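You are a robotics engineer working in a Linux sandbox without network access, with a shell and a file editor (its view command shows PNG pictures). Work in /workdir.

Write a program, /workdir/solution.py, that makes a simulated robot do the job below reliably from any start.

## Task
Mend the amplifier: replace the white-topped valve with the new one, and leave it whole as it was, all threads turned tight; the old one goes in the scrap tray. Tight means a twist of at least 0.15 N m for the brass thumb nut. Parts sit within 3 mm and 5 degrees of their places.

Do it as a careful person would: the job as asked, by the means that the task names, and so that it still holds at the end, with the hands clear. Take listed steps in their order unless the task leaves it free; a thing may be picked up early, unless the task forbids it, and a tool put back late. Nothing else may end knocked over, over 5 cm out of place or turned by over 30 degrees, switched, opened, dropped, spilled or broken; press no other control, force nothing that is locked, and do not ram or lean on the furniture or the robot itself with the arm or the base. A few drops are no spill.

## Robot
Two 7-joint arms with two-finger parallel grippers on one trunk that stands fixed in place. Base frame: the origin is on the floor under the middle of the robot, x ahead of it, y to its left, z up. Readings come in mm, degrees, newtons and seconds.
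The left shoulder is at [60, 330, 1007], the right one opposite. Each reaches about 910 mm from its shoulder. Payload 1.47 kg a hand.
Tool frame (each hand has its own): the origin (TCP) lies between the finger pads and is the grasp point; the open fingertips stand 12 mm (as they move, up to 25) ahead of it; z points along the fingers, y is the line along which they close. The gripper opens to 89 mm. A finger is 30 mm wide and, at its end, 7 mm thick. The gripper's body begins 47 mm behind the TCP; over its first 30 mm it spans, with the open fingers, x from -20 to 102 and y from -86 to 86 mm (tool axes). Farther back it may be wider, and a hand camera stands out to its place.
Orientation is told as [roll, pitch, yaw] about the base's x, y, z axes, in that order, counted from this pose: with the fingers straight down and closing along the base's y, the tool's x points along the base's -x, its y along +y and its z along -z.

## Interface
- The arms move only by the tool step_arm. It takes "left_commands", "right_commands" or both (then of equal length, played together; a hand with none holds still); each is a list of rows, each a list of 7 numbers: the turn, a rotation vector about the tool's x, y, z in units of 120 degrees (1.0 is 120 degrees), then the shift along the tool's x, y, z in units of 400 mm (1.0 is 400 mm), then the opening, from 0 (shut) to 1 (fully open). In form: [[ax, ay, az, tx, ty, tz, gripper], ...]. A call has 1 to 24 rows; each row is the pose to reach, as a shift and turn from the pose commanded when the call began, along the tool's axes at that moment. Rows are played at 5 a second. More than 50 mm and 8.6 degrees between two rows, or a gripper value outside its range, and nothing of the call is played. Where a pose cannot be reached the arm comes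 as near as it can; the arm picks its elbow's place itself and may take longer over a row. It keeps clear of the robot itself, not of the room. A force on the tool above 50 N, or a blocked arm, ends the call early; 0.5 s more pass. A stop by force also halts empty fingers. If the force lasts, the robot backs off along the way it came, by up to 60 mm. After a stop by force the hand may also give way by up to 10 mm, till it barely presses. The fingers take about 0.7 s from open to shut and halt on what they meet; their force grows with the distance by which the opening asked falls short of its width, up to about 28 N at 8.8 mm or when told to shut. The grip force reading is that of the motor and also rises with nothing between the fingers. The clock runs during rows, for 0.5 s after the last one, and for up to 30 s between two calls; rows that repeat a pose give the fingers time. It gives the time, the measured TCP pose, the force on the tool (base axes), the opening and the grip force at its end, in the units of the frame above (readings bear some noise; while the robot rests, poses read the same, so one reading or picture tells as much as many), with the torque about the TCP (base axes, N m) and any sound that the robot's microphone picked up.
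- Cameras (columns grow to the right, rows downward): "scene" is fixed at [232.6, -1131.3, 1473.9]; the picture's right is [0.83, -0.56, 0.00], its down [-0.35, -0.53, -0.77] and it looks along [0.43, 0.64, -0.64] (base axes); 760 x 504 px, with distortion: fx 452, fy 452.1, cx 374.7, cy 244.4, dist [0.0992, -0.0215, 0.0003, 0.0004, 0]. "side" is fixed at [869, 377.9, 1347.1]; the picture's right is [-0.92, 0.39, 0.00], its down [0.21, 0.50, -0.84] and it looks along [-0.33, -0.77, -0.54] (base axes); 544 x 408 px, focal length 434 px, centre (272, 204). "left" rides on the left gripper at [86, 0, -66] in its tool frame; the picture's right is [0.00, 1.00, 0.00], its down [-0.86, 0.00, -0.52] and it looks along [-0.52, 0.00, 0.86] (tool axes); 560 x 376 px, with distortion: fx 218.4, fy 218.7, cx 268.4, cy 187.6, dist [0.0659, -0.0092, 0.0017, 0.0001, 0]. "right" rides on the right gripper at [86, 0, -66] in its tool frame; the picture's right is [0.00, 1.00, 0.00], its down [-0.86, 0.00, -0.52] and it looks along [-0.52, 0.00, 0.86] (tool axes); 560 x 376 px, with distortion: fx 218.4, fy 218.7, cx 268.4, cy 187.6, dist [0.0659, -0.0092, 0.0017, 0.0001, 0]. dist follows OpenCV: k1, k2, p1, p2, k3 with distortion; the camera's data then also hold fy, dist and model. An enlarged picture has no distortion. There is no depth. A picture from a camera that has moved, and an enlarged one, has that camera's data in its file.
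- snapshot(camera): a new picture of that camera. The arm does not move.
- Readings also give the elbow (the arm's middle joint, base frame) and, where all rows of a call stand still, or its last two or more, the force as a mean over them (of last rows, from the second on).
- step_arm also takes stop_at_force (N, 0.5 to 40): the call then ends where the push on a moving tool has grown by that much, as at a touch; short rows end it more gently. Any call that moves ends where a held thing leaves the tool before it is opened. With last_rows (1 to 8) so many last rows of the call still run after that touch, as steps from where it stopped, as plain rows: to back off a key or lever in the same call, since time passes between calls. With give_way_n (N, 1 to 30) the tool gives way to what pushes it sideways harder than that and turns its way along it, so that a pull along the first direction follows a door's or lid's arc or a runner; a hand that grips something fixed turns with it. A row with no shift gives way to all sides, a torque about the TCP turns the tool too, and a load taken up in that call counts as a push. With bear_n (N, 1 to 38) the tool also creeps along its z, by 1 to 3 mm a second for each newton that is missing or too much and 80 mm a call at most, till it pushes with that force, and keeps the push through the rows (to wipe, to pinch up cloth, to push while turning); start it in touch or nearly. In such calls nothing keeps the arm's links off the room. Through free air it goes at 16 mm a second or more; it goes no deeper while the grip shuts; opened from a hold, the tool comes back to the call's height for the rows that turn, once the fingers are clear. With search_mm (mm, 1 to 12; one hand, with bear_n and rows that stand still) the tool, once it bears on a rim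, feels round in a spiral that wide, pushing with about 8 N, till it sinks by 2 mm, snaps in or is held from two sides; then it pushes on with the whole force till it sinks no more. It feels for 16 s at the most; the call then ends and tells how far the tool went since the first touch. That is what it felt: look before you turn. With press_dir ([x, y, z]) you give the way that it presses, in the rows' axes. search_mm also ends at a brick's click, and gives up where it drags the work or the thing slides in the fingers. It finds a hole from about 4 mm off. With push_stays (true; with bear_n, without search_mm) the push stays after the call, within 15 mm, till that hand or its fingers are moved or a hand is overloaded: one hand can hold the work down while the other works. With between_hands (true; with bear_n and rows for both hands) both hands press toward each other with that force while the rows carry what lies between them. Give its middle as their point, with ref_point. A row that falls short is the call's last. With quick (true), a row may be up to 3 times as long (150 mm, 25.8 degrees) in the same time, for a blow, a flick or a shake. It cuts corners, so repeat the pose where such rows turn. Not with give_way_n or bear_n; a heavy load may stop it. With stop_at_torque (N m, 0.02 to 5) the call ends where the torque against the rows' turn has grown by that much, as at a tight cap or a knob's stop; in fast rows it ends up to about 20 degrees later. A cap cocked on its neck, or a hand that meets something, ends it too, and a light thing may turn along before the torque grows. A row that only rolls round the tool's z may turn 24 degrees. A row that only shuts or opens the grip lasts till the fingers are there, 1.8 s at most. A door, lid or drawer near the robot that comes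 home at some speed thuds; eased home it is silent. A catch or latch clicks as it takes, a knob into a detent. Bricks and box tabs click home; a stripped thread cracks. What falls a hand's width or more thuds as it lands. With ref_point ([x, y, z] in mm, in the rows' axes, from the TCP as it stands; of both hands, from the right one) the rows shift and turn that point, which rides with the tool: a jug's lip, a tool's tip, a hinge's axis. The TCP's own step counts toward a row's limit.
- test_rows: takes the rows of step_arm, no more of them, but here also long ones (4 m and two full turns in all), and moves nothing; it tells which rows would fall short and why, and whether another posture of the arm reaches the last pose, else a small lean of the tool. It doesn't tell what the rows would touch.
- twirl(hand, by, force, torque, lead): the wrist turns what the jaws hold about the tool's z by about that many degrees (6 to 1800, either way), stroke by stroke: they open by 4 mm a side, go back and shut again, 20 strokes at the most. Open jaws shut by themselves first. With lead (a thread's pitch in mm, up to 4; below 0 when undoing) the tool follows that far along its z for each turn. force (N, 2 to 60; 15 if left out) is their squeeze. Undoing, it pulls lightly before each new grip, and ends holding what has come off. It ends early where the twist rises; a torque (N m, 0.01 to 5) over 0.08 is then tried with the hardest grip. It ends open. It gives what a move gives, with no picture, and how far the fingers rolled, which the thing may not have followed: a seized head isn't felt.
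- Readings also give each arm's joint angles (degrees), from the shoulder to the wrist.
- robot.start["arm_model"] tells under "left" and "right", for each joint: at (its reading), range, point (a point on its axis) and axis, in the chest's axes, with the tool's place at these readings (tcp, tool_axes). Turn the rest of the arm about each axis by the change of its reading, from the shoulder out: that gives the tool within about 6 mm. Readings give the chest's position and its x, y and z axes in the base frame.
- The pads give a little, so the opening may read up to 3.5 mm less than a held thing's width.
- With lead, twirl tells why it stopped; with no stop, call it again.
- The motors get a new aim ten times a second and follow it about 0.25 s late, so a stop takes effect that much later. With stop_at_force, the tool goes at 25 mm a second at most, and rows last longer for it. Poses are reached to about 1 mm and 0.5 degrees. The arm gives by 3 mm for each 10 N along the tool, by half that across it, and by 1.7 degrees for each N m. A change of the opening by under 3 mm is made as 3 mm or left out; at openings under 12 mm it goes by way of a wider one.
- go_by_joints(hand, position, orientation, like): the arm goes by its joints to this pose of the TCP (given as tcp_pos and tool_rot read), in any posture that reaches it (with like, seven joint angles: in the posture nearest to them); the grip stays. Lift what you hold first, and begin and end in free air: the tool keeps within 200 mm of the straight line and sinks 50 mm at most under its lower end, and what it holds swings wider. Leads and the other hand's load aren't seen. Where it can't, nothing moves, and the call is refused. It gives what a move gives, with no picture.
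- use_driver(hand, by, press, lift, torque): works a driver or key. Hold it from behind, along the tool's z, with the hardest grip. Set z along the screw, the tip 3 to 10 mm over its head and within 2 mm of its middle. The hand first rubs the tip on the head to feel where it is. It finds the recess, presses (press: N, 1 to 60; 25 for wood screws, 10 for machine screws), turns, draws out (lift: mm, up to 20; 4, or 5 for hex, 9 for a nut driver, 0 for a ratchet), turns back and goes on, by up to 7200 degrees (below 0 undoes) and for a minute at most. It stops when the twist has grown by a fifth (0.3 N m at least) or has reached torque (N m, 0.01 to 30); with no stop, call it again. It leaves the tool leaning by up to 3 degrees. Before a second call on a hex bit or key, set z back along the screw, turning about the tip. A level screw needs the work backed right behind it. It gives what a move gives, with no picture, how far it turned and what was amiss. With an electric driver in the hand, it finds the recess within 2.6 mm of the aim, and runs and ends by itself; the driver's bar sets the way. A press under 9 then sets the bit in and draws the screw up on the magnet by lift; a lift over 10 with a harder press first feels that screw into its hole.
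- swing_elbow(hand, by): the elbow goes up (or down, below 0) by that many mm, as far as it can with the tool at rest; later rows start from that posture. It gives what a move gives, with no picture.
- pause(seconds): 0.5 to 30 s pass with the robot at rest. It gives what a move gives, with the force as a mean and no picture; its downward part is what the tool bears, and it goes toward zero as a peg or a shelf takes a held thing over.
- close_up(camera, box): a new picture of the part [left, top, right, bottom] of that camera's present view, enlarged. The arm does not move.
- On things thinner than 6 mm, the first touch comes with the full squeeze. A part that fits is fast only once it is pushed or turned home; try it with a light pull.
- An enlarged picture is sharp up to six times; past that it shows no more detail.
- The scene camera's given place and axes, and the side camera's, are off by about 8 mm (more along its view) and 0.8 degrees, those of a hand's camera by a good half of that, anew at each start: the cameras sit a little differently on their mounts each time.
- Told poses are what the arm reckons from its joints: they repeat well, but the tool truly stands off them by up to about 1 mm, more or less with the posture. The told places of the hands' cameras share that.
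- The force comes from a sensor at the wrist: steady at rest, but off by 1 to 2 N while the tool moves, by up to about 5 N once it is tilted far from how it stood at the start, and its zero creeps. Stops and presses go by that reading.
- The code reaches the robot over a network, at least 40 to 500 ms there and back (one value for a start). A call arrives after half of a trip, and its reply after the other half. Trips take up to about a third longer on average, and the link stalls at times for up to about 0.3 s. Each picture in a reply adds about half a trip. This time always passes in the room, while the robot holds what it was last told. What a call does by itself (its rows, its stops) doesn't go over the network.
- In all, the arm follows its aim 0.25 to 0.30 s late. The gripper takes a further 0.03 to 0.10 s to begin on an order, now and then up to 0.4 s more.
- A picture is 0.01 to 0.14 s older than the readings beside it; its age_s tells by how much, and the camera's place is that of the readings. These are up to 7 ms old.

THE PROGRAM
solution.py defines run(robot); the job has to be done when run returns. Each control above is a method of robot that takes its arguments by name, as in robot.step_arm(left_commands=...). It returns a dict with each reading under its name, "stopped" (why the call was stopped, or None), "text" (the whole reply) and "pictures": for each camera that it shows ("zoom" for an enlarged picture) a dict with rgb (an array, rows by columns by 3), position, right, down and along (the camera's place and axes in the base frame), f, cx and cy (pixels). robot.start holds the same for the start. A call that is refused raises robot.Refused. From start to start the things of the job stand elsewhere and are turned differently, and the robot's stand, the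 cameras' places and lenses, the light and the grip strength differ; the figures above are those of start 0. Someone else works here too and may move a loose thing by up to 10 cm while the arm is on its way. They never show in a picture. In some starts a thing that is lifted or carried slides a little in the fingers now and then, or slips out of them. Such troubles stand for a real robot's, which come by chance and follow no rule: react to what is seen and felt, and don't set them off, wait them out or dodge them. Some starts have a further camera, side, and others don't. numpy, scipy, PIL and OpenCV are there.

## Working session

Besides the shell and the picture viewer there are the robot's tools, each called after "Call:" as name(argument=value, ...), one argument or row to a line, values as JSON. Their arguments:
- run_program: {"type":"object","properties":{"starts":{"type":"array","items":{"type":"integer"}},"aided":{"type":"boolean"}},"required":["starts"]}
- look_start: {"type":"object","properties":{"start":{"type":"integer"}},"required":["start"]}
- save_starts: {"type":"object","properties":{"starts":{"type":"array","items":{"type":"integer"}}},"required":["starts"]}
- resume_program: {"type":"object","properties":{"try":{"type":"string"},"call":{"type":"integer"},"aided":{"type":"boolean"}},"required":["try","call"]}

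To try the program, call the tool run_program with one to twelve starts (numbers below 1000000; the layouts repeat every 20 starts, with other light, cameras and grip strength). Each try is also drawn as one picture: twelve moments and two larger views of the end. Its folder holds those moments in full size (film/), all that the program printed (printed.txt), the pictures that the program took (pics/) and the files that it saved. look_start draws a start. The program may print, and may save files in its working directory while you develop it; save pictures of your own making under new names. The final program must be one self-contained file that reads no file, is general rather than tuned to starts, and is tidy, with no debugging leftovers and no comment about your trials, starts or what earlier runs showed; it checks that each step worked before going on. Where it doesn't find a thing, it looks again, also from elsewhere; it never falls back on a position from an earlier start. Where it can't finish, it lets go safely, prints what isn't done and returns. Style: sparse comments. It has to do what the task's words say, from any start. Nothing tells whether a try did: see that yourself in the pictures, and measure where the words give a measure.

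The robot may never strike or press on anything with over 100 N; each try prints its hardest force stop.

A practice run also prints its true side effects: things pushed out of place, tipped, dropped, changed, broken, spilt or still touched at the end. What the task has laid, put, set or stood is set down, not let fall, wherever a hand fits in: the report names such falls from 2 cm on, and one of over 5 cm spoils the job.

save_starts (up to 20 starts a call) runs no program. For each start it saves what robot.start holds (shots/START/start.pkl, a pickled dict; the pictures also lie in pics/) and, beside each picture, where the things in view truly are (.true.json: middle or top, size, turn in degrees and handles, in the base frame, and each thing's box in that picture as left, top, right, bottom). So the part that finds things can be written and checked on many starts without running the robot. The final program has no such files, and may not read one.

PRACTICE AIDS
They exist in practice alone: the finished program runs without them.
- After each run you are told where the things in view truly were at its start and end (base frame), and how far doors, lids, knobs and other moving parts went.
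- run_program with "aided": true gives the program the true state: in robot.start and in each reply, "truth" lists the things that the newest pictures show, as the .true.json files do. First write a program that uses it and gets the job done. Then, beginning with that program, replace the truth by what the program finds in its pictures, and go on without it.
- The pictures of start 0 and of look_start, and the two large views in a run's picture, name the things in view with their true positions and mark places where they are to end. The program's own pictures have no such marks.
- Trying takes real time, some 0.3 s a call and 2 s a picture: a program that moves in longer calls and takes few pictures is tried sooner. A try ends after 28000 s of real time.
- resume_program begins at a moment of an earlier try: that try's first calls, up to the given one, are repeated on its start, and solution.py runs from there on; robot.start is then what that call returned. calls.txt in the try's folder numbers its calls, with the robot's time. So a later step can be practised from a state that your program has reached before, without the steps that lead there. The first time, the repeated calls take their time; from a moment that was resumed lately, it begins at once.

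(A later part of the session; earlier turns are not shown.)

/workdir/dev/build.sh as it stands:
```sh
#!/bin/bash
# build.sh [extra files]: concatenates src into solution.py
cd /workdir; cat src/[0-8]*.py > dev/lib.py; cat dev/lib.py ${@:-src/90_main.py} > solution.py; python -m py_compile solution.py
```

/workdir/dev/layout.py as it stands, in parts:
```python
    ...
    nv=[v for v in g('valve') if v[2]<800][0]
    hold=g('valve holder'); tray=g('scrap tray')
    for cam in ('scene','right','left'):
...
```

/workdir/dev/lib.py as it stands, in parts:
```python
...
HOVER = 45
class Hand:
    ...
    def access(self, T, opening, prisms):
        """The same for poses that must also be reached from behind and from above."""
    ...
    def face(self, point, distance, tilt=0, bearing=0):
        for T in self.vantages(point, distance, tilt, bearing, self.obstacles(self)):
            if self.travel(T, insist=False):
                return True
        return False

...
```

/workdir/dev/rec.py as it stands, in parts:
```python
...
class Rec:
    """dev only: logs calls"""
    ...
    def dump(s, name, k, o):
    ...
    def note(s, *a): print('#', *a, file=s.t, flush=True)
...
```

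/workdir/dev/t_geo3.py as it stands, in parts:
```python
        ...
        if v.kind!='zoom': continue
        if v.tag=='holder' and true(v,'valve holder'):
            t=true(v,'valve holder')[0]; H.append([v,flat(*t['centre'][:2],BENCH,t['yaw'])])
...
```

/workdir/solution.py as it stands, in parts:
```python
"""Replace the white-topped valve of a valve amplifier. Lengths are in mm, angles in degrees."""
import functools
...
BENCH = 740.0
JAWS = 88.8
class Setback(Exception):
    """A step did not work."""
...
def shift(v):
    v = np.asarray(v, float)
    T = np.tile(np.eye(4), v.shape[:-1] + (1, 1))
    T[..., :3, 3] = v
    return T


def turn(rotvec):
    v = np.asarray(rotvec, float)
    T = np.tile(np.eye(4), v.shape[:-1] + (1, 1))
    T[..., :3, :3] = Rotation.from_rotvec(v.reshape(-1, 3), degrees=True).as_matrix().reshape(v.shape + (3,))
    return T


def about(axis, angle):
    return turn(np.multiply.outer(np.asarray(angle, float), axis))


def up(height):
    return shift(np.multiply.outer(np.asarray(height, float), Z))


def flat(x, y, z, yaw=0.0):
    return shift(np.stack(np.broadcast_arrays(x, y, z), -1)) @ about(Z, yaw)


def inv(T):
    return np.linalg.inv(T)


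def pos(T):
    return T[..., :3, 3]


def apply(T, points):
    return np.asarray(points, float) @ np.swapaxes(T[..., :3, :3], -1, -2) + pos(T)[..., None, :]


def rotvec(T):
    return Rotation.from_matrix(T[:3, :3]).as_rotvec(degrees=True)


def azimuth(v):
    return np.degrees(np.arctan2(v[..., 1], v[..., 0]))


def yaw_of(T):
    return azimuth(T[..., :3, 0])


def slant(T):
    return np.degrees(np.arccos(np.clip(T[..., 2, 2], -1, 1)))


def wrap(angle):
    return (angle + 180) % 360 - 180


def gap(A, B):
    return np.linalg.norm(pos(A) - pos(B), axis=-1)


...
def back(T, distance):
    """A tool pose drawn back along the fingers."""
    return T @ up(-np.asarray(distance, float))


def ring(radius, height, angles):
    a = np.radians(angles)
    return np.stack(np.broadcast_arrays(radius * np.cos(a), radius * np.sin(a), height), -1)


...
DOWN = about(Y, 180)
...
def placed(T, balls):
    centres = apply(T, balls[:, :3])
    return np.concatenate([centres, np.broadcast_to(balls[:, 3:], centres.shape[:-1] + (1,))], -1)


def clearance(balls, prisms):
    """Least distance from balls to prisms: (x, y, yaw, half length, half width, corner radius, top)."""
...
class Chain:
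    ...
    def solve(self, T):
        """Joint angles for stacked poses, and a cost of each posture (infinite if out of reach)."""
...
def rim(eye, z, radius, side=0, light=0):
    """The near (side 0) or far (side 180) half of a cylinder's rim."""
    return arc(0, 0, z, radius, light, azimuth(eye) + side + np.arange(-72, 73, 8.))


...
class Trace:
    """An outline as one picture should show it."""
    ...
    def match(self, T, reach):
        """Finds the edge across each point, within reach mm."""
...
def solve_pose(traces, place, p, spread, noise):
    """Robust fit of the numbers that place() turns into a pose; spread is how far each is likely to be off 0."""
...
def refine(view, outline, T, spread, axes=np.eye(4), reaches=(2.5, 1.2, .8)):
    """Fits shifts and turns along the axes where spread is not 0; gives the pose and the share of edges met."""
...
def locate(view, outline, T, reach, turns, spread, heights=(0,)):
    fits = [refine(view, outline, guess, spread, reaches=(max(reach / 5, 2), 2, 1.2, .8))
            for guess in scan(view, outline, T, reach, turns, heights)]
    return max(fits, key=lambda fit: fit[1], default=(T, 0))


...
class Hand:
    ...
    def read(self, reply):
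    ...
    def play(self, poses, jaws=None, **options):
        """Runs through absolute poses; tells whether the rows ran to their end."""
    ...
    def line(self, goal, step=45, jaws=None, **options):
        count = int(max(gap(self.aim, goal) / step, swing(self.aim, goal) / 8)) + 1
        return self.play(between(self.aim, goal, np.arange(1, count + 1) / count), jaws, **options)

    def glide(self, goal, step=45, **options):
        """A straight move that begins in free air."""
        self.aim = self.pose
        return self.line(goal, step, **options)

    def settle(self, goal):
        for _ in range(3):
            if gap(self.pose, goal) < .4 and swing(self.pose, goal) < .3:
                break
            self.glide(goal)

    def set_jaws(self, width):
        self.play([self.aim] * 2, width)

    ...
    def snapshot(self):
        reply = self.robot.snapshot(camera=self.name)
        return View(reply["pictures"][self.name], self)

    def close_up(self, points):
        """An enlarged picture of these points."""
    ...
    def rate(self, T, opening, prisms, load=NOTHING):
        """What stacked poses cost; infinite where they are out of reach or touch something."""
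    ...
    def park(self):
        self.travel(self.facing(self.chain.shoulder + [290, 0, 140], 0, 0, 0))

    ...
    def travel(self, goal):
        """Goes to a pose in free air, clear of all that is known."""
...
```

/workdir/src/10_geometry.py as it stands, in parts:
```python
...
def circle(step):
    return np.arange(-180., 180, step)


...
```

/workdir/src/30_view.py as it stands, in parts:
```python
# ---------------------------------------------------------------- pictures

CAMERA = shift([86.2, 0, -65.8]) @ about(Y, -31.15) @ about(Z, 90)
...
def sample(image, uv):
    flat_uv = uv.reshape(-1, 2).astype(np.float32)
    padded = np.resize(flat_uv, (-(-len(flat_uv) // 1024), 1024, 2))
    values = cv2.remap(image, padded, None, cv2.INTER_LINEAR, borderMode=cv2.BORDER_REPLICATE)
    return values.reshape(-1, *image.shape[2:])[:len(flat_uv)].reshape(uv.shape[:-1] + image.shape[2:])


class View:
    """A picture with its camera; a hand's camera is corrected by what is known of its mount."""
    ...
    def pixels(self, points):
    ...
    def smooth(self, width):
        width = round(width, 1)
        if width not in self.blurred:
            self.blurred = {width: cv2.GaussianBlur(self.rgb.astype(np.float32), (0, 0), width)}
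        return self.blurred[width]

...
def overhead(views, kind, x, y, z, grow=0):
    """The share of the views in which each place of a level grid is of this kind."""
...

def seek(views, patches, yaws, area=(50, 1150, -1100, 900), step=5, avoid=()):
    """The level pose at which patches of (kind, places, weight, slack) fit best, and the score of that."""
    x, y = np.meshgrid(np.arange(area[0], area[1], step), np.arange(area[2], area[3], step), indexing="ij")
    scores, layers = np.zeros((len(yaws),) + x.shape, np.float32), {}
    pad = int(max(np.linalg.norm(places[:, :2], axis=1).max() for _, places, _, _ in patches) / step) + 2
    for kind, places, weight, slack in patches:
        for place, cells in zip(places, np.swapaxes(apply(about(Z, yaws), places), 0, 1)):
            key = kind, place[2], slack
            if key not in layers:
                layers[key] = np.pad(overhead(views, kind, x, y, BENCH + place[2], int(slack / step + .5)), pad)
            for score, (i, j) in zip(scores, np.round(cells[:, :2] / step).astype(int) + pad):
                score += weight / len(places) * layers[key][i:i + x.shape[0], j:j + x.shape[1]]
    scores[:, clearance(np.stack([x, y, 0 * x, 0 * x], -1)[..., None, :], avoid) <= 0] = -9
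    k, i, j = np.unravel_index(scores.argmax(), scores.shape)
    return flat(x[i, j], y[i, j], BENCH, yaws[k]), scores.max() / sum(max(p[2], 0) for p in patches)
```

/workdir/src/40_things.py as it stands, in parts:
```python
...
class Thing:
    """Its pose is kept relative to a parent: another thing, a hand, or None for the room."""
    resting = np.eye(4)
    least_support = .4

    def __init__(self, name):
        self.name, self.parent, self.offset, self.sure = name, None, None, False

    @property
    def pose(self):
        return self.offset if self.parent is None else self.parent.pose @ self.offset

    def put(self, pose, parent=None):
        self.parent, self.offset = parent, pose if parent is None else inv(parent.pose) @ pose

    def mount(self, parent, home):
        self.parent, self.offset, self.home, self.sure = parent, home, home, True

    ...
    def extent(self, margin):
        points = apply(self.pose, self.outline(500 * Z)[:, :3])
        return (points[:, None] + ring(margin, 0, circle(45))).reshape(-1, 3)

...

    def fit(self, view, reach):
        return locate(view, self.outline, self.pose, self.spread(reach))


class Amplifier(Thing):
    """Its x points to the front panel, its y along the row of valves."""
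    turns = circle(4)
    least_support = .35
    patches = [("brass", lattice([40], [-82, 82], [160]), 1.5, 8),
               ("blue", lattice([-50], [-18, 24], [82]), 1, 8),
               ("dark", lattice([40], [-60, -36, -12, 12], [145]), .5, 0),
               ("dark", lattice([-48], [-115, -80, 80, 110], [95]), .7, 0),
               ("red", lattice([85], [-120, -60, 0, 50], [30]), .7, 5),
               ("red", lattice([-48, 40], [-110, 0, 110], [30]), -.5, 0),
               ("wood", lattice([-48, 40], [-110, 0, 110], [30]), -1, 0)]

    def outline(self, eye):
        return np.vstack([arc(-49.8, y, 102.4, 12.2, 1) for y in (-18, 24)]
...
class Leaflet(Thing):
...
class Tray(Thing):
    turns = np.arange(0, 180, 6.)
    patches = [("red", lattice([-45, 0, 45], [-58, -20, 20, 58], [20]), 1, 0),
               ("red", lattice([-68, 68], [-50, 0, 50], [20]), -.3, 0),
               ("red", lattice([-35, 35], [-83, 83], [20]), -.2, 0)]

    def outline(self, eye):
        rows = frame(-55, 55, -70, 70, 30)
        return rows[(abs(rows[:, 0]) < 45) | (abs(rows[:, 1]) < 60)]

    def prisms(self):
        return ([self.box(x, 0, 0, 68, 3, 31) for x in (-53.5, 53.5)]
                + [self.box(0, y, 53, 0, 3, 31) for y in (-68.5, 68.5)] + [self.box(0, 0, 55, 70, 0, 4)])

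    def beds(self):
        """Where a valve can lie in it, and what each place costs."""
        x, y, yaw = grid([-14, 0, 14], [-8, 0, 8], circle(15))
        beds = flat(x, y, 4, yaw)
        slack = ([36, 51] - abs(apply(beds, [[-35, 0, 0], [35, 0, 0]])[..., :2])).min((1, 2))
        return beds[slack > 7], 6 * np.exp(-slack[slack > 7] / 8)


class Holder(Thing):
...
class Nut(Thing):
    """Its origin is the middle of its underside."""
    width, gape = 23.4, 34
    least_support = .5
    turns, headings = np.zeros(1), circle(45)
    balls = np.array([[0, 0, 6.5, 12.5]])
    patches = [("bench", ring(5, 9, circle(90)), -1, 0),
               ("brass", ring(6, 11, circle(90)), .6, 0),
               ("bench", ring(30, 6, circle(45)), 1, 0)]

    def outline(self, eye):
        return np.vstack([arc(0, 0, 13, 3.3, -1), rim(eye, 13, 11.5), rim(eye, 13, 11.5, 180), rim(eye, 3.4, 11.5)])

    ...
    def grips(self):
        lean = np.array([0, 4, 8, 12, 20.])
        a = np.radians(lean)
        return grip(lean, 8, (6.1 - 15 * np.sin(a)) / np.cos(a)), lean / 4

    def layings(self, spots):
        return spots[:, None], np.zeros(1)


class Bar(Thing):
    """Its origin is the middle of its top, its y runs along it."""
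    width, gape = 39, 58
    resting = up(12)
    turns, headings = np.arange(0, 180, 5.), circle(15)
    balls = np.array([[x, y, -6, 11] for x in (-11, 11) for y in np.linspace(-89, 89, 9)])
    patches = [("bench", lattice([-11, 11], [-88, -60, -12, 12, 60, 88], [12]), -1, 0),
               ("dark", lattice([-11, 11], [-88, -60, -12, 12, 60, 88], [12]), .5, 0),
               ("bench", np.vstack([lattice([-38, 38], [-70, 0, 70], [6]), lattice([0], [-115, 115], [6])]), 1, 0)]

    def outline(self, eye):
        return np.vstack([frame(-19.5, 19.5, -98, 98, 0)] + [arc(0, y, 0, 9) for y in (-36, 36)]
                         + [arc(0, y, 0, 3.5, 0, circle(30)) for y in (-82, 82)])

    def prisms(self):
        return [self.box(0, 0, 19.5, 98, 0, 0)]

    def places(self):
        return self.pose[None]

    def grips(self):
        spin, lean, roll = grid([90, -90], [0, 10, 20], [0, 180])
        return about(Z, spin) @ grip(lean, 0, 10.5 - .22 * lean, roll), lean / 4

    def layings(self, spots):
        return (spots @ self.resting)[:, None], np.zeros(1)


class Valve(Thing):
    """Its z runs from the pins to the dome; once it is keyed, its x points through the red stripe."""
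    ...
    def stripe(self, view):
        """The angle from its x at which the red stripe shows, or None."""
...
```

View /workdir/dev/a.png

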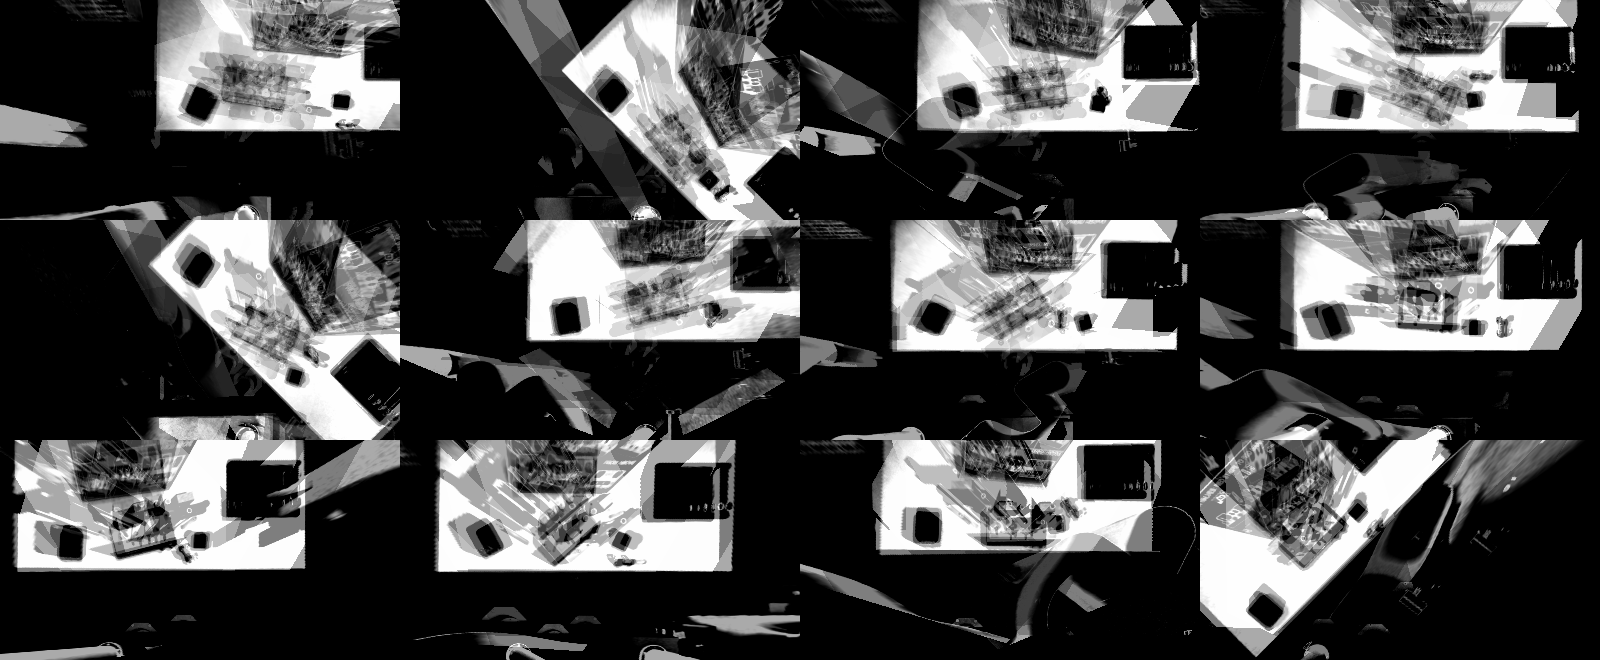

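```bash
cd /workdir; cat > src/60_workshop.py <<'E'

# ---------------------------------------------------------------- finding, taking and setting down

Route = collections.namedtuple("Route", "cost hand place grip goal")
AWKWARD = 14


class Workshop:
    def __init__(self, robot):
        self.robot, self.working = robot, None
        self.hands = [Hand(robot, name, self.obstacles) for name in ("left", "right")]
        self.amp, self.leaflet = Amplifier("amplifier"), Leaflet("leaflet")
        self.tray, self.holder, self.bar = Tray("scrap tray"), Holder("valve holder"), Bar("bar")
        self.nuts = [Nut("first nut"), Nut("second nut")]
        self.old, self.kept, self.new = Valve("old valve"), Valve("sound valve"), Valve("new valve")
        self.things = [self.amp, self.leaflet, self.tray, self.holder, self.bar, *self.nuts, self.old, self.kept, self.new]
        owners = {hand.name: hand for hand in self.hands}
        self.views = [View(picture, owners.get(camera)) for camera, picture in robot.start["pictures"].items()]
        self.fixed = [camera for camera in robot.start["pictures"] if camera not in owners]

    def obstacles(self, hand=None, but=None):
        prisms = [prism for thing in self.things if thing is not but and thing.offset is not None
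                  and thing.parent not in self.hands for prism in thing.prisms()]
        return prisms + [(*pos(other.pose)[:2], 0, 0, 0, 115, 2000) for other in self.hands if hand not in (None, other)]

    def use(self, hand):
        if hand is not self.working:
            self.hands[hand is self.hands[0]].park()
            self.working = hand
        if not hand.calibrated:
            self.calibrate(hand)

    def hand_for(self, point):
        free = [hand for hand in self.hands if not hand.held] or self.hands
        return min(free, key=lambda h: np.linalg.norm(point - h.chain.shoulder) - 130 * h.calibrated)

    def calibrate(self, hand):
        """Finds how the hand's camera sits, and the amplifier with it, from four sides."""
        amp, views, traces = self.amp, [], []
        hand.set_jaws(JAWS)
        point = apply(amp.pose, [[0, 0, 110]])[0]
        for side in (-120, -40, 40, 120):
            if hand.face(point, 230, 25, azimuth(point - hand.chain.shoulder) + side):
                views.append(hand.snapshot())
        if len(views) < 3:
            raise Setback(f"the {hand.name} hand gets no view of the amplifier")
        rough = seek(views, amp.patches, amp.turns, around(point, 200), 3)[0]
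        for view in views:
            fits = [locate(view, amp.outline, up(z) @ rough, (20, 20, 0, 0, 0, 7)) for z in (-5, 5)]
            T = refine(view, amp.outline, max(fits, key=lambda fit: fit[1])[0], (5, 5, 8, 0, 0, 2), (3, 2, 1.2))[0]
            traces.append(Trace(view, amp.outline, T))
            traces[-1].match(T, 1)

        def place(p):
            hand.camera = CAMERA @ shift(p[:3]) @ turn(p[3:6])
            return rough @ flat(p[6], p[7], 0, p[8])

        p, spread = np.zeros(9), np.array([3, 3, 6, .4, .4, .4, 20, 20, 5])
        for noise in (8, 4, 2, 1, .4):
            p = solve_pose(traces, place, p, spread, noise)
        for reach in (1.5, 1):
            traces = [Trace(view, amp.outline, place(p)) for view in views]
            for trace in traces:
                trace.match(place(p), reach)
            p = solve_pose(traces, place, p, spread, .4)
        T = place(p)
        if sorted(trace.support(T) for trace in traces)[-3] < amp.least_support:
            amp.put(rough)
            raise Setback("the amplifier was not recognised")
        if not amp.sure or gap(T, amp.pose) > 3:
            amp.put(T)
        hand.calibrated = amp.sure = True
        self.views += views

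    def confirm(self, thing, view, reach=7):
        pose, support = thing.fit(view, reach)
        thing.sure = support > thing.least_support
        if thing.sure:
            thing.put(pose, thing.parent)
        return thing.sure

    def inspect(self, hand, thing, reach=7):
        return self.confirm(thing, hand.close_up(thing.extent(reach + 8)), reach)

    def find(self, thing):
        """Looks for a thing round its last place, then from other sides and farther off."""
        last = pos(thing.pose) * [1, 1, 0] + BENCH * Z
        for distance, tilt, bearing, radius in ((260, 0, 0, 170), (330, 25, 180, 260), (400, 25, 90, 400), (400, 25, -90, 900)):
            hand = self.hand_for(last)
            self.use(hand)
            if not hand.face(last, distance, tilt, bearing + azimuth(last - hand.chain.shoulder)):
                continue
            views = [hand.snapshot()]
            self.views += views
            if radius > 500:
                views += [View(self.robot.snapshot(camera=camera)["pictures"][camera]) for camera in self.fixed]
            avoid = [prism for other in self.things if other is not thing and other.offset is not None
                     and other.parent not in self.hands and thing.shuns(other) for prism in other.prisms()]
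            for _ in range(2):
                spot, score = seek(views, thing.patches, thing.turns, around(last, radius), 3 if radius < 300 else 5, avoid)
                if score < .3:
                    break
                if self.identify(thing, spot):
                    return
                avoid.append((*pos(spot)[:2], 0, 0, 0, 40, BENCH))
        thing.put(shift(last) @ thing.resting)
        raise Setback(f"the {thing.name} was not found")

    def identify(self, thing, spot):
        thing.put(spot @ thing.resting)
        hand = self.hand_for(pos(spot))
        self.use(hand)
        if not hand.face(pos(thing.pose), thing.viewing, 0):
            return False
        view = hand.close_up(thing.extent(30))
        fits = []
        for guess in thing.guesses(spot):
            thing.put(guess)
            fits.append(thing.fit(view, 14))
        thing.put(max(fits, key=lambda fit: fit[1])[0])
        return self.confirm(thing, view, 3)

    def spots(self, thing, count=30):
        """Free places on the bench, well in from its edge, and what each costs."""
        xs, ys = np.arange(-200, 1200, 10.), np.arange(-1200, 1200, 10.)
        x, y = np.meshgrid(xs, ys, indexing="ij")
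        bare = (overhead(self.views, "bench", x, y, BENCH) > .45).astype(np.uint8)
        _, labels, stats, _ = cv2.connectedComponentsWithStats(cv2.morphologyEx(bare, cv2.MORPH_OPEN, np.ones((4, 4))))
        top = np.zeros_like(bare)
        cv2.fillConvexPoly(top, cv2.convexHull(cv2.findNonZero(np.uint8(labels == stats[1:, 4].argmax() + 1))), 1)
        inland, empty = (10 * cv2.distanceTransform(mask, cv2.DIST_L2, 5) for mask in (top, bare))
        near = (empty > 25) & (np.min([np.hypot(x - h.chain.shoulder[0], y - h.chain.shoulder[1]) for h in self.hands], 0) < 740)
        near[::2], near[:, ::2] = False, False
        T = flat(x[near][:, None], y[near][:, None], BENCH, thing.headings)
        balls = placed(T @ thing.resting, thing.balls * [1, 1, 0, 1])
        cells = (balls[..., 1::-1] - [ys[0], xs[0]]) / 10
        edge, blank = ((sample(distances, cells) - balls[..., 3]).min(-1) for distances in (inland, empty))
        room = clearance(balls * [1, 1, 0, 1], self.obstacles(but=thing))
        cost = (gap(T, thing.pose) / 150 + (np.maximum(130 - edge, 0) / 45) ** 2 + (np.maximum(85 - room, 0) / 30) ** 2
                + np.where((edge > 25) & (blank > 12) & (room > 25), 0, np.inf))
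        chosen = []
        for i in np.argsort(cost.min(1)):
            if len(chosen) < count and cost[i].min() < np.inf and all(gap(T[i, 0], T[j, 0]) > 35 for j in chosen):
                chosen.append(i)
        fine = np.isfinite(cost[chosen])
        if not fine.any():
            raise Setback(f"there is no room on the bench for the {thing.name}")
        return T[chosen][fine], cost[chosen][fine]

    def routes(self, thing, places, goals, costs, grips=None, hands=None):
        """For each of the places, the cheapest way to take a thing there and bring it to one of the goals."""
        prisms, best = self.obstacles(but=thing), [Route(np.inf, *[None] * 4)] * len(places)
        held = thing.parent in self.hands and places is thing.IN_HAND
        poses, extra = (inv(thing.offset)[None], np.zeros(1)) if held else grips or thing.grips()
        for hand in hands or self.hands:
            if held and hand is not thing.parent:
                continue
            take = np.zeros((1, 1)) if held else hand.access(places[:, None] @ poses, thing.gape, prisms)
            usable = np.flatnonzero(np.isfinite(take).any(0))
            if len(usable):
                give = hand.access(goals[:, None] @ poses[usable], thing.gape, prisms) + np.reshape(costs, (-1, 1))
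                total = take[:, usable] + give.min(0) + extra[usable] + (hand is not self.working) + 2 * (not hand.calibrated)
                for i, k in enumerate(total.argmin(1)):
                    if total[i, k] < best[i].cost:
                        best[i] = Route(total[i, k], hand, places[i], poses[usable[k]], goals[give[:, k].argmin()])
        return best

    def route(self, thing, goals, costs=0, grips=None, hands=None):
        places = thing.IN_HAND if thing.parent in self.hands else thing.places()
        return min(self.routes(thing, places, goals, costs, grips, hands), key=lambda route: route.cost)

    def take(self, thing, route):
        """Looks from just behind the grip, then takes hold."""
        hand = route.hand
        self.use(hand)
        thing.put(route.place, thing.parent)
        hand.travel(back(thing.pose @ route.grip, HOVER))
        hand.set_jaws(thing.gape)
        if not self.inspect(hand, thing):
            raise Setback(f"the {thing.name} is no longer in its place")
        T = thing.pose @ route.grip
        if hand.rate(T[None], thing.gape, self.obstacles(but=thing))[0] == np.inf:
            raise Setback(f"the {thing.name} needs another grip")
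        if not (hand.glide(back(T, HOVER - 5)) and hand.glide(T, stop_at_force=6)):
            thing.sure = False
            raise Setback(f"the fingers met something beside the {thing.name}")
        hand.settle(T)
        hand.set_jaws(0)
        if abs(hand.opening - thing.width) > 3.5:
            thing.sure = False
            hand.set_jaws(thing.gape)
            raise Setback(f"the fingers missed the {thing.name}")

    def lift(self, hand, thing, height=HOVER):
        thing.put(thing.pose, hand)
        hand.held = thing
        hand.line(up(height) @ hand.aim, step=15)
        self.check_hold(hand)

    def check_hold(self, hand):
        if hand.stopped or abs(hand.opening - hand.held.width) > 5:
            raise Setback(f"the {hand.held.name} was not carried safely")

    def fetch(self, thing, goals, costs=0, grips=None, hands=None):
        """Gets a thing into a grip that suits one of the goals, if need be by way of another place."""
        for _ in range(4):
            if not thing.sure:
                self.find(thing)
            route = self.route(thing, goals, costs, grips, hands)
            if route.cost - np.min(costs) > AWKWARD and self.relay(thing, route, goals, costs, grips, hands):
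                continue
            if route.hand is None:
                break
            if not route.hand.held:
                self.take(thing, route)
                self.lift(route.hand, thing)
            return route.hand, route.goal
        raise Setback(f"no hand can bring the {thing.name} where it belongs")

    def relay(self, thing, direct, *task):
        """Sets a thing down where it can be taken better, if there is such a place."""
        spots, costs = self.spots(thing, 12)
        onward = np.array([route.cost for route in self.routes(thing, spots @ thing.resting, *task)])
        fine = onward < direct.cost - 4
        if not fine.any():
            return False
        route = self.route(thing, *thing.layings(spots[fine], costs[fine] + onward[fine]))
        if route.hand is None:
            return False
        if not route.hand.held:
            self.take(thing, route)
            self.lift(route.hand, thing)
        self.lay(route.hand, route.goal)
        return True

    def carry(self, hand, goal, height=HOVER):
        hand.travel(up(height) @ goal @ inv(hand.held.offset))
        self.check_hold(hand)

    def let_go(self, hand, pose, parent=None):
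        thing, hand.held = hand.held, None
        thing.put(pose, parent)
        hand.set_jaws(thing.gape)
        hand.glide(back(hand.pose, HOVER), step=15)

    def lay(self, hand, goal, parent=None):
        """Lowers what the hand holds until it touches, and lets go."""
        thing = hand.held
        self.carry(hand, goal)
        T = goal @ inv(thing.offset)
        if hand.glide(up(16) @ T, step=15):
            hand.line(up(-8) @ T, step=4, stop_at_force=3)
        if abs(hand.opening - thing.width) > 5 or gap(hand.pose, T) > 14:
            raise Setback(f"the {thing.name} did not come down on its place")
        self.let_go(hand, thing.settled(goal), parent)

    def seat(self, hand, goal, entry, slack, search):
        """Lowers what the hand holds over the last stretch, feeling round if it lands on a rim."""
        T = goal @ inv(hand.held.offset)
        if hand.glide(up(entry + 6) @ T, step=12):
            hand.settle(up(entry + 6) @ T)
            hand.line(up(-3) @ T, step=4, stop_at_force=5)
        if slack < pos(hand.pose)[2] - pos(T)[2] < entry + 5:
            hand.play([hand.aim] * 2, bear_n=6, search_mm=search, press_dir=(-hand.aim[2, :3]).tolist())
        if abs(hand.opening - hand.held.width) > 5 or pos(hand.pose)[2] - pos(T)[2] > slack:
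            raise Setback(f"the {hand.held.name} did not go into its place")

E
cat > src/70_repair.py <<'E'

# ---------------------------------------------------------------- the repair

PITCH, THREAD = 1.0, 6.3
TIGHT, FIRM = .22, .28


class Repair(Workshop):
    def survey(self):
        for thing in (self.amp, self.leaflet, self.tray, self.holder, self.new):
            avoid = [prism for other in self.things if other.offset is not None and thing.shuns(other) for prism in other.prisms()]
            thing.put(seek(self.views, thing.patches, thing.turns, avoid=avoid)[0] @ thing.resting)
        self.bar.mount(self.amp, flat(40, 0, 150))
        for nut, y in zip(self.nuts, (82, -82)):
            nut.mount(self.amp, flat(40, y, 150))
        hand = self.hand_for(pos(self.bar.pose))
        self.use(hand)
        sockets = sorted((flat(40, y, 100) for y in (-36, 36)), key=self.whiteness)
        for valve, socket in zip((self.kept, self.old), sockets):
            valve.mount(self.amp, socket)
        self.new.home = self.old.home

    def whiteness(self, socket):
        top = apply(self.amp.pose @ socket, ring(3, 48, circle(45)))
        return np.mean([np.log(np.median(sample(view.smooth(.8), view.pixels(top))) + 9) for view in self.views[-4:]])

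    def strokes(self, nut):
        """The hand, grip and range of turns with which a nut on its stud is best worked."""
        prisms, seat, options = self.obstacles(but=nut), self.amp.pose @ nut.home, []
        spins = np.arange(0, 720, 4.)
        for hand in self.hands:
            for pose, extra in zip(*nut.grips()):
                cost = hand.access(seat @ about(Z, spins) @ pose, nut.gape, prisms)
                for fine, run in itertools.groupby(range(len(spins)), lambda i: cost[i] < np.inf):
                    run = list(run)[:80]
                    if fine and len(run) > 8:
                        total = 200 / len(run) + extra + np.mean(cost[run]) + 2 * (not hand.calibrated)
                        options.append((total, hand, pose, spins[run[1]], spins[run[-2]]))
        if not options:
            raise Setback(f"no hand can turn the {nut.name}")
        return min(options, key=lambda option: option[0])[1:]

    def twist(self, hand, nut, pose, start, end, rise=0., jaws=None, **options):
        """Turns the hand about the stud, from one angle to another."""
        count = int(abs(end - start) / (23.5 if slant(pose @ DOWN) < .01 else 8)) + 1
        shares = np.linspace(0, 1, count + 1)
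        centre = self.amp.pose @ nut.home @ up(nut.height)
        return hand.play(centre @ up(rise * shares) @ about(Z, start + shares * (end - start)) @ pose, jaws, **options)

    def regrip(self, hand, nut, pose, start, end):
        self.twist(hand, nut, pose, start, start, jaws=nut.gape)
        hand.aim = hand.pose
        self.twist(hand, nut, pose, start, end)
        hand.set_jaws(0)
        if hand.stopped or abs(hand.opening - nut.width) > 3.5:
            raise Setback(f"the fingers missed the {nut.name}")

    def holds_fast(self, hand, height):
        """Tries with a light pull whether the thing in the fingers is fixed."""
        start = hand.aim
        fast = not hand.line(up(height) @ start, step=1.5, stop_at_force=5)
        return fast

    def unscrew(self, nut):
        if nut.parent is self.amp:
            hand, pose, low, high = self.strokes(nut)
            self.take(nut, Route(0, hand, self.amp.pose @ nut.home @ up(nut.height) @ about(Z, low), pose, None))
            nut.home = flat(*pos(nut.offset)[:2], 150)
            turned_by = 0
            while True:
                rise = min(PITCH * (high - low) / 360, THREAD - nut.height)
                self.twist(hand, nut, pose, low, high, rise)
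                nut.height += rise
                turned_by += high - low
                if nut.height > THREAD - 1 and not self.holds_fast(hand, 7):
                    break
                if turned_by > 3600:
                    raise Setback(f"the {nut.name} does not come off")
                self.regrip(hand, nut, pose, high, low)
            nut.put(hand.pose @ inv(pose))
            self.lift(hand, nut, HOVER - 15)
        self.store(nut)

    def store(self, thing):
        if thing.parent is not None:
            self.lay(*self.fetch(thing, *thing.layings(*self.spots(thing))))

    def scrap(self):
        if not self.tray.sure:
            self.find(self.tray)
        beds, costs = self.tray.beds()
        hand, goal = self.fetch(self.old, *self.old.layings(self.tray.pose @ beds, costs))
        self.lay(hand, self.aim_at(hand, self.tray, goal), self.tray)

    def aim_at(self, hand, target, goal):
        """Carries over a goal, and corrects it by a fresh look at the thing that it belongs to."""
        place = inv(target.pose) @ goal
        self.carry(hand, goal)
        if not self.inspect(hand, target):
            raise Setback(f"the {target.name} is no longer in its place")
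        return target.pose @ place

    def stand(self):
        valve, holder = self.new, self.holder
        if not valve.keyed and valve.parent is not holder:
            for thing in (holder, valve):
                if not thing.sure:
                    self.find(thing)
            self.into_holder(*self.fetch(valve, holder.pose @ flat(0, 0, 59.75, circle(10))))

    def into_holder(self, hand, goal):
        goal = self.aim_at(hand, self.holder, goal)
        self.seat(hand, goal, 13, 4, 4)
        self.let_go(hand, goal, self.holder)

    def read_stripe(self):
        valve = self.new
        hand = self.hand_for(pos(valve.pose))
        self.use(hand)
        point = apply(valve.pose, [[0, 0, -5]])[0]
        outward = azimuth(point - hand.chain.shoulder)
        for side in (-120, -60, 0, 60, 120, 180):
            if hand.face(point, 165, 40, outward + side):
                view = hand.close_up(valve.extent(12))
                if not self.confirm(valve, view):
                    raise Setback("the new valve does not stand in the holder")
                angle = valve.stripe(view)
                if angle is not None:
                    valve.put(valve.pose @ about(Z, angle), self.holder)
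                    valve.keyed = True
                    return
        raise Setback("the stripe on the new valve was not seen")

    def plug_in(self):
        valve = self.new
        self.stand()
        if not valve.keyed:
            self.read_stripe()
        goal = self.amp.pose @ valve.home
        if valve.parent is self.holder:
            turns = self.holder.pose @ flat(0, 0, 59.75, circle(15))
            direct = self.route(valve, goal[None])
            onward = np.array([route.cost for route in self.routes(valve, turns, goal[None], 0)])
            if direct.cost > onward.min() + 2.5:
                self.into_holder(*self.fetch(valve, turns, 3 * onward))
                self.read_stripe()
        hand, goal = self.fetch(valve, goal[None])
        self.carry(hand, goal)
        hand.close_up(np.vstack([valve.extent(5), apply(goal, ring(25, -36, circle(45)))]))
        self.seat(hand, goal, 13, 7, 3)
        hand.line(up(-9.5) @ hand.aim, step=1.5, stop_at_force=36)
        hand.line(up(4) @ hand.aim)
        if not self.holds_fast(hand, 5):
            raise Setback("the new valve did not snap into its socket")
        self.let_go(hand, goal, self.amp)
        self.inspect(hand, valve)

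    def refit_bar(self):
        hand, goal = self.fetch(self.bar, (self.amp.pose @ self.bar.home)[None])
        self.carry(hand, goal)
        hand.snapshot()
        self.seat(hand, goal, 14, 2.5, 4)
        self.let_go(hand, goal, self.amp)

    def screw_on(self, nut):
        hand, pose, low, high = self.strokes(nut)
        start = self.amp.pose @ nut.home @ about(Z, high)
        if nut.parent is not self.amp:
            nut.height = 6
            goal = start @ up(nut.height)
            self.fetch(nut, goal[None], 0, (pose[None], np.zeros(1)), [hand])
            self.carry(hand, goal, 35)
            hand.close_up(np.vstack([nut.extent(5), apply(goal, ring(15, -6, circle(45)))]))
            self.seat(hand, goal, 5, 2.5, 3)
            hand.held = None
            nut.put(goal, self.amp)
            nut.height -= 1
        else:
            self.take(nut, Route(0, hand, start @ up(nut.height), pose, None))
        for _ in range(int(3600 / (high - low)) + 1):
            fall = min(PITCH * (high - low) / 360, nut.height)
            ran = self.twist(hand, nut, pose, high, low, -fall, stop_at_torque=.2)
            nut.height -= fall
            angle = low if ran else low + (yaw_of(inv(start) @ hand.pose @ inv(pose)) + high - low + 10) % 360 - 10
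            if not ran and self.tighten(hand, nut, pose, angle, low):
                break
            self.regrip(hand, nut, pose, angle, high)
        else:
            raise Setback(f"the {nut.name} does not get tight")
        nut.offset = nut.home
        hand.set_jaws(nut.gape)
        hand.glide(back(hand.pose, HOVER), step=15)

    def tighten(self, hand, nut, pose, angle, low):
        most = 0
        for _ in range(12):
            most = max(most, hand.torque[2])
            if most > FIRM or angle - 3 < low:
                break
            self.twist(hand, nut, pose, angle, angle - 3)
            angle -= 3
        return most > TIGHT

    def recover(self):
        """After a setback: notes what has been lost, and draws the hand back into free air."""
        hand = self.working
        if hand is None:
            return
        hand.aim = hand.pose
        thing = hand.held
        if thing and abs(hand.opening - thing.width) > 5:
            thing.put(shift(pos(thing.pose) * [1, 1, 0] + BENCH * Z) @ thing.resting)
            hand.held, thing.sure = None, False
        if not hand.held:
            hand.set_jaws(min(max(hand.opening + 12, 34), JAWS))
        goal = up(30) @ hand.pose if hand.held else back(hand.pose, 30)
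        if np.isfinite(hand.chain.solve(goal[None])[1][0]):
            hand.glide(goal, step=15)

    def attempt(self, step, tries=5):
        for remaining in reversed(range(tries)):
            try:
                return step()
            except (Setback, self.robot.Refused) as setback:
                print(f"Setback: {setback}")
                self.recover()
                if not remaining:
                    raise Setback(setback) from None

    def steps(self):
        return ([("find the amplifier", self.survey)]
                + [(f"take off the {nut.name}", functools.partial(self.unscrew, nut)) for nut in self.nuts]
                + [("take off the bar", functools.partial(self.store, self.bar)),
                   ("put the old valve in the scrap tray", self.scrap),
                   ("plug in the new valve", self.plug_in),
                   ("put the bar back", self.refit_bar)]
                + [(f"tighten the {nut.name}", functools.partial(self.screw_on, nut)) for nut in self.nuts[::-1]]
                + [("move the hands clear", lambda: self.working.park())])

E
cat > src/90_main.py <<'E'

def run(robot):
    repair = Repair(robot)
    steps = repair.steps()
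    for number, (_, step) in enumerate(steps):
        try:
            repair.attempt(step)
        except Setback:
            print("Not done:", "; ".join(name for name, _ in steps[number:]))
            return
    print("The amplifier is mended.")
E
python - <<'E'
def sub(f,a,b,n=1):
    s=open(f).read(); assert a in s,(f,a); open(f,'w').write(s.replace(a,b,n))
f='/workdir/src/40_things.py'
sub(f,'''    least_support = .4

''','''    least_support, viewing = .4, 170
    IN_HAND = np.eye(4)[None]

''')
sub(f,'''    def fit(self, view, reach):
        return locate(view, self.outline, self.pose, self.spread(reach))
''','''    def fit(self, view, reach):
        return locate(view, self.outline, self.pose, self.spread(reach))

    def shuns(self, other):
        """Whether it cannot lie where the other stands."""
        return not (isinstance(self, Holder) or isinstance(other, Holder)) or isinstance(other, (Amplifier, Tray))

    def guesses(self, spot):
        return [spot @ self.resting]

    def layings(self, spots, costs):
        """Poses in which it is let go to rest on these spots, and their costs."""
        return spots @ self.resting, costs

    def settled(self, laying):
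        return laying
''')
sub(f,'''
    def layings(self, spots):
        return spots[:, None], np.zeros(1)
''','')
sub(f,'''
    def layings(self, spots):
        return (spots @ self.resting)[:, None], np.zeros(1)
''','')
sub(f,'''    def layings(self, spots):
        """Poses from which it comes to lie on these spots, tipped about the edge of its base."""
        tilts = np.array([91.3, 78, 70, 62])
        return spots[:, None] @ shift([-35.75, 0, 0]) @ about(Y, tilts) @ shift([-15.95, 0, 35.75]), (91.3 - tilts) / 12
''','''    def guesses(self, spot):
        return spot @ about(Z, [0, 180]) @ self.resting

    def layings(self, spots, costs):
        tilts = np.array([91.3, 78, 70, 62])
        poses = spots[:, None] @ shift([-35.75, 0, 0]) @ about(Y, tilts) @ shift([-15.95, 0, 35.75])
        return poses.reshape(-1, 4, 4), np.add.outer(costs, (91.3 - tilts) / 12).ravel()

    def settled(self, laying):
        return laying @ shift([15.95, 0, -35.75]) @ about(Y, -slant(laying)) @ shift([35.75, 0, 0]) @ self.resting
''')
sub(f,"    least_support = .5\n","    least_support, viewing, height = .5, 150, 0\n")
sub(f,"    resting = up(12)\n","    resting, viewing = up(12), 190\n")
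sub(f,"    turns = np.arange(0, 180, 6.)\n","    turns, viewing = np.arange(0, 180, 6.), 220\n")
f='/workdir/src/30_view.py'
sub(f,"def seek(",'''def around(point, radius):
    return point[0] - radius, point[0] + radius, point[1] - radius, point[1] + radius


def seek(''')
E
cat > dev/main.py <<'E'

NAMES = {'amplifier': 'valve power amplifier', 'scrap tray': 'scrap tray', 'valve holder': 'valve holder', 'bar': 'retaining bar', 'first nut': 'brass thumb nut', 'second nut': 'brass thumb nut', 'old valve': 'white-topped valve', 'new valve': 'valve'}
MID = {'amplifier': 81, 'scrap tray': 15, 'valve holder': 12, 'bar': -6, 'first nut': 6.5, 'second nut': 6.5}


def err(R, t):
    c = [x for x in (R.truth or []) if x['name'] == NAMES.get(t.name)]
    if not c or t.offset is None: return ''
    p = apply(t.pose, [[0, 0, MID.get(t.name, 0)]])[0]
    x = min(c, key=lambda x: np.linalg.norm(p - x['centre']))
    return 'err %s yaw %.1f/%s tilt %.1f/%s' % (np.round(p - x['centre'], 1), wrap(yaw_of(t.pose) + 90), x['yaw'], slant(t.pose), x['tilt'])


def run(robot):
    import time, copy
    R = Rec(robot)
    def hook(cls, name, after):
        f0 = getattr(cls, name)
        def f(*a, **k):
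            t0 = time.process_time(); r = f0(*a, **k); after(r, time.process_time() - t0, *a); return r
        setattr(cls, name, f)
    def onfit(r, dt, t, v, reach):
        o, p = t.offset, t.parent; t0 = t.pose; t.put(r[0], p)
        R.note('fit', t.name, 'reach', reach, 'sup %.2f' % r[1], 'moved', np.round(pos(r[0]) - pos(t0), 1), err(R, t), '%.1fs' % dt); t.offset = o
        R.dump('fit', {}, dict(thing=t.name, prior=t0, pose=r[0], sup=r[1], reach=reach, camera=v.hand.camera if v.hand else None))
    hook(Thing, 'fit', onfit)
    hook(Workshop, 'calibrate', lambda r, dt, w, h: (R.note('cal', h.name, pos(inv(CAMERA) @ h.camera), rotvec(inv(CAMERA) @ h.camera), err(R, w.amp), '%.1fs' % dt), R.dump('cal', {}, dict(hand=h.name, camera=h.camera, amp=w.amp.pose))))
    hook(Workshop, 'route', lambda r, dt, w, t, *a: R.note('route', t.name, '%.1f' % r.cost, r.hand and (r.hand.name, 'lean %.0f' % slant(r.grip @ DOWN), np.round(pos(r.grip)), 'goal', np.round(pos(r.goal)), 'tilt %.0f' % slant(r.goal)), '%.1fs' % dt))
    hook(Workshop, 'carry', lambda r, dt, w, h, *a: R.note('held', h.held.name, err(R, h.held)))
    hook(Workshop, 'let_go', lambda r, dt, w, h, *a: R.note('let go', *[(t.name, err(R, t)) for t in w.things if t.offset is not None and gap(t.pose, a[0]) < 1]))
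    hook(Repair, 'strokes', lambda r, dt, w, n: R.note('strokes', r[0].name, 'lean %.0f' % slant(r[1] @ DOWN), r[2:], '%.1fs' % dt))
    hook(Valve, 'stripe', lambda r, dt, t, v: R.note('stripe', r, r is not None and wrap(yaw_of(t.pose) + r + 90), err(R, t)))
    repair = Repair(R)
    if 'RESUME' in globals(): RESUME(repair, R)
    steps = repair.steps()[globals().get('FIRST', 0):globals().get('LAST', 99)]
    def save():
        st = dict(things={t.name: {k: (v.name if k == 'parent' and v is not None else v) for k, v in t.__dict__.items()} for t in repair.things},
                  hands={h.name: dict(camera=h.camera, calibrated=h.calibrated, offsets=h.offsets, jaws=h.jaws) for h in repair.hands})
        R.dump('state', {}, st)
    for number, (name, step) in enumerate(steps):
        R.note('=====', name); R.tag = name; save()
        def guarded():
            try: step()
            except Setback as e:
                R.note('SETBACK', e); raise
        try:
            repair.attempt(guarded, globals().get('TRIES', 5))
        except Setback:
            print('Not done from:', name); return
        except Exception:
            R.note(traceback.format_exc()); print('CRASH', name, traceback.format_exc()[-300:]); return
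    print('done, calls', R.n)
E
echo "TRIES=3" > dev/opt.py; dev/build.sh dev/rec.py dev/main.py dev/opt.py; wc -l solution.py
```

```text
1518 solution.py
```

Call:
run_program(
  starts=[3,4],
  aided=true,
)

```text
start 3: the program ran to its end; ended at 292 s after 152 calls; force stops 0; side effects: none; picture: runs/012_start3/film.png
truly, at the start (base frame, mm): valve power amplifier middle [681.0, -245.0, 821.0], turned -93.0 degrees; retaining bar middle [641.0, -243.0, 884.0], turned -93.0 degrees; valve middle [643.0, -207.0, 840.0], turned -93.0 degrees; valve middle [603.0, -633.0, 755.0], turned -93.0 degrees; brass thumb nut middle [645.0, -162.0, 897.0], turned -93.0 degrees; brass thumb nut middle [637.0, -325.0, 897.0], turned -93.0 degrees; white-topped valve middle [639.0, -279.0, 840.0], turned -93.0 degrees; poweramp scrap top [624.0, 204.0, 744.0], turned -68.0 degrees
truly, at the end (base frame, mm): valve power amplifier middle [681.0, -245.0, 821.0], turned -93.0 degrees; retaining bar middle [630.0, -729.0, 746.0], turned 180.0 degrees; valve middle [643.0, -207.0, 840.0], turned -93.0 degrees; valve middle [603.0, -633.0, 755.0], turned -93.0 degrees; brass thumb nut middle [650.0, 11.0, 746.0], turned -114.0 degrees; brass thumb nut middle [732.0, -491.0, 746.0], turned -81.0 degrees; white-topped valve middle [639.0, -279.0, 840.0], turned -93.0 degrees; power amplifier level knob middle [586.0, -313.0, 771.0], turned to 100.0 degrees (shut 0.0, open 270.0); amplifier leaflet middle [933.0, -291.0, 873.0], turned -83.0 degrees; power amplifier presence knob middle [583.0, -358.0, 771.0], turned to 100.0 degrees (shut 0.0, open 270.0); valve holder middle [605.0, -483.0, 752.0], turned -90.0 degrees
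truly, parts that move: power amplifier level knob turns from 0 (shut) to 270 (open) degrees: 100 at the start, 100 to 100 on the way, 100 at the end; power amplifier presence knob turns from 0 (shut) to 270 (open) degrees: 100 at the start, 100 to 100 on the way, 100 at the end
Setback: the amplifier was not recognised
Setback: the amplifier was not recognised
Setback: the amplifier was not recognised
Not done from: put the old valve in the scrap tray

start 4: the program ran to its end; ended at 463 s after 240 calls; force stops 0; side effects: poweramp valve b is still touched; picture: runs/012_start4/film.png
truly, at the start (base frame, mm): valve power amplifier middle [661.0, 7.0, 821.0], turned -92.0 degrees; retaining bar middle [621.0, 8.0, 884.0], turned -92.0 degrees; valve middle [622.0, 44.0, 840.0], turned -92.0 degrees; valve middle [576.0, -383.0, 755.0], turned -176.0 degrees; brass thumb nut middle [623.0, 90.0, 897.0], turned -92.0 degrees; brass thumb nut middle [618.0, -74.0, 897.0], turned -92.0 degrees; white-topped valve middle [620.0, -28.0, 840.0], turned -92.0 degrees; poweramp scrap top [625.0, 262.0, 744.0], turned -90.0 degrees; power amplifier presence knob middle [565.0, -107.0, 771.0], turned to 100.0 degrees (shut 0.0, open 270.0); power amplifier level knob middle [567.0, -62.0, 771.0], turned to 100.0 degrees (shut 0.0, open 270.0)
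truly, at the end (base frame, mm): valve power amplifier middle [661.0, 7.0, 821.0], turned -92.0 degrees; retaining bar middle [731.0, -489.0, 746.0], turned -165.0 degrees; valve middle [622.0, 44.0, 840.0], turned -92.0 degrees; valve middle [618.0, -30.0, 875.0], turned -94.0 degrees; brass thumb nut middle [629.0, 409.0, 746.0], turned -5.0 degrees; brass thumb nut middle [711.0, -230.0, 746.0], turned -129.0 degrees; white-topped valve middle [623.0, 247.0, 759.0], turned 136.0 degrees; poweramp scrap top [625.0, 262.0, 744.0], turned -90.0 degrees; power amplifier level knob middle [567.0, -62.0, 771.0], turned to 100.0 degrees (shut 0.0, open 270.0); power amplifier presence knob middle [565.0, -107.0, 771.0], turned to 100.0 degrees (shut 0.0, open 270.0); amplifier leaflet middle [938.0, -17.0, 873.0], turned -95.0 degrees; scrap tray middle [625.0, 262.0, 755.0], turned -90.0 degrees; valve holder middle [661.0, -340.0, 752.0], turned -85.0 degrees
truly, parts that move: power amplifier presence knob turns from 0 (shut) to 270 (open) degrees: 100 at the start, 100 to 100 on the way, 100 at the end; power amplifier level knob turns from 0 (shut) to 270 (open) degrees: 100 at the start, 100 to 100 on the way, 100 at the end
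Setback: the new valve did not snap into its socket
Setback: the new valve did not snap into its socket
Setback: the new valve did not snap into its socket
Not done from: plug in the new valve
```

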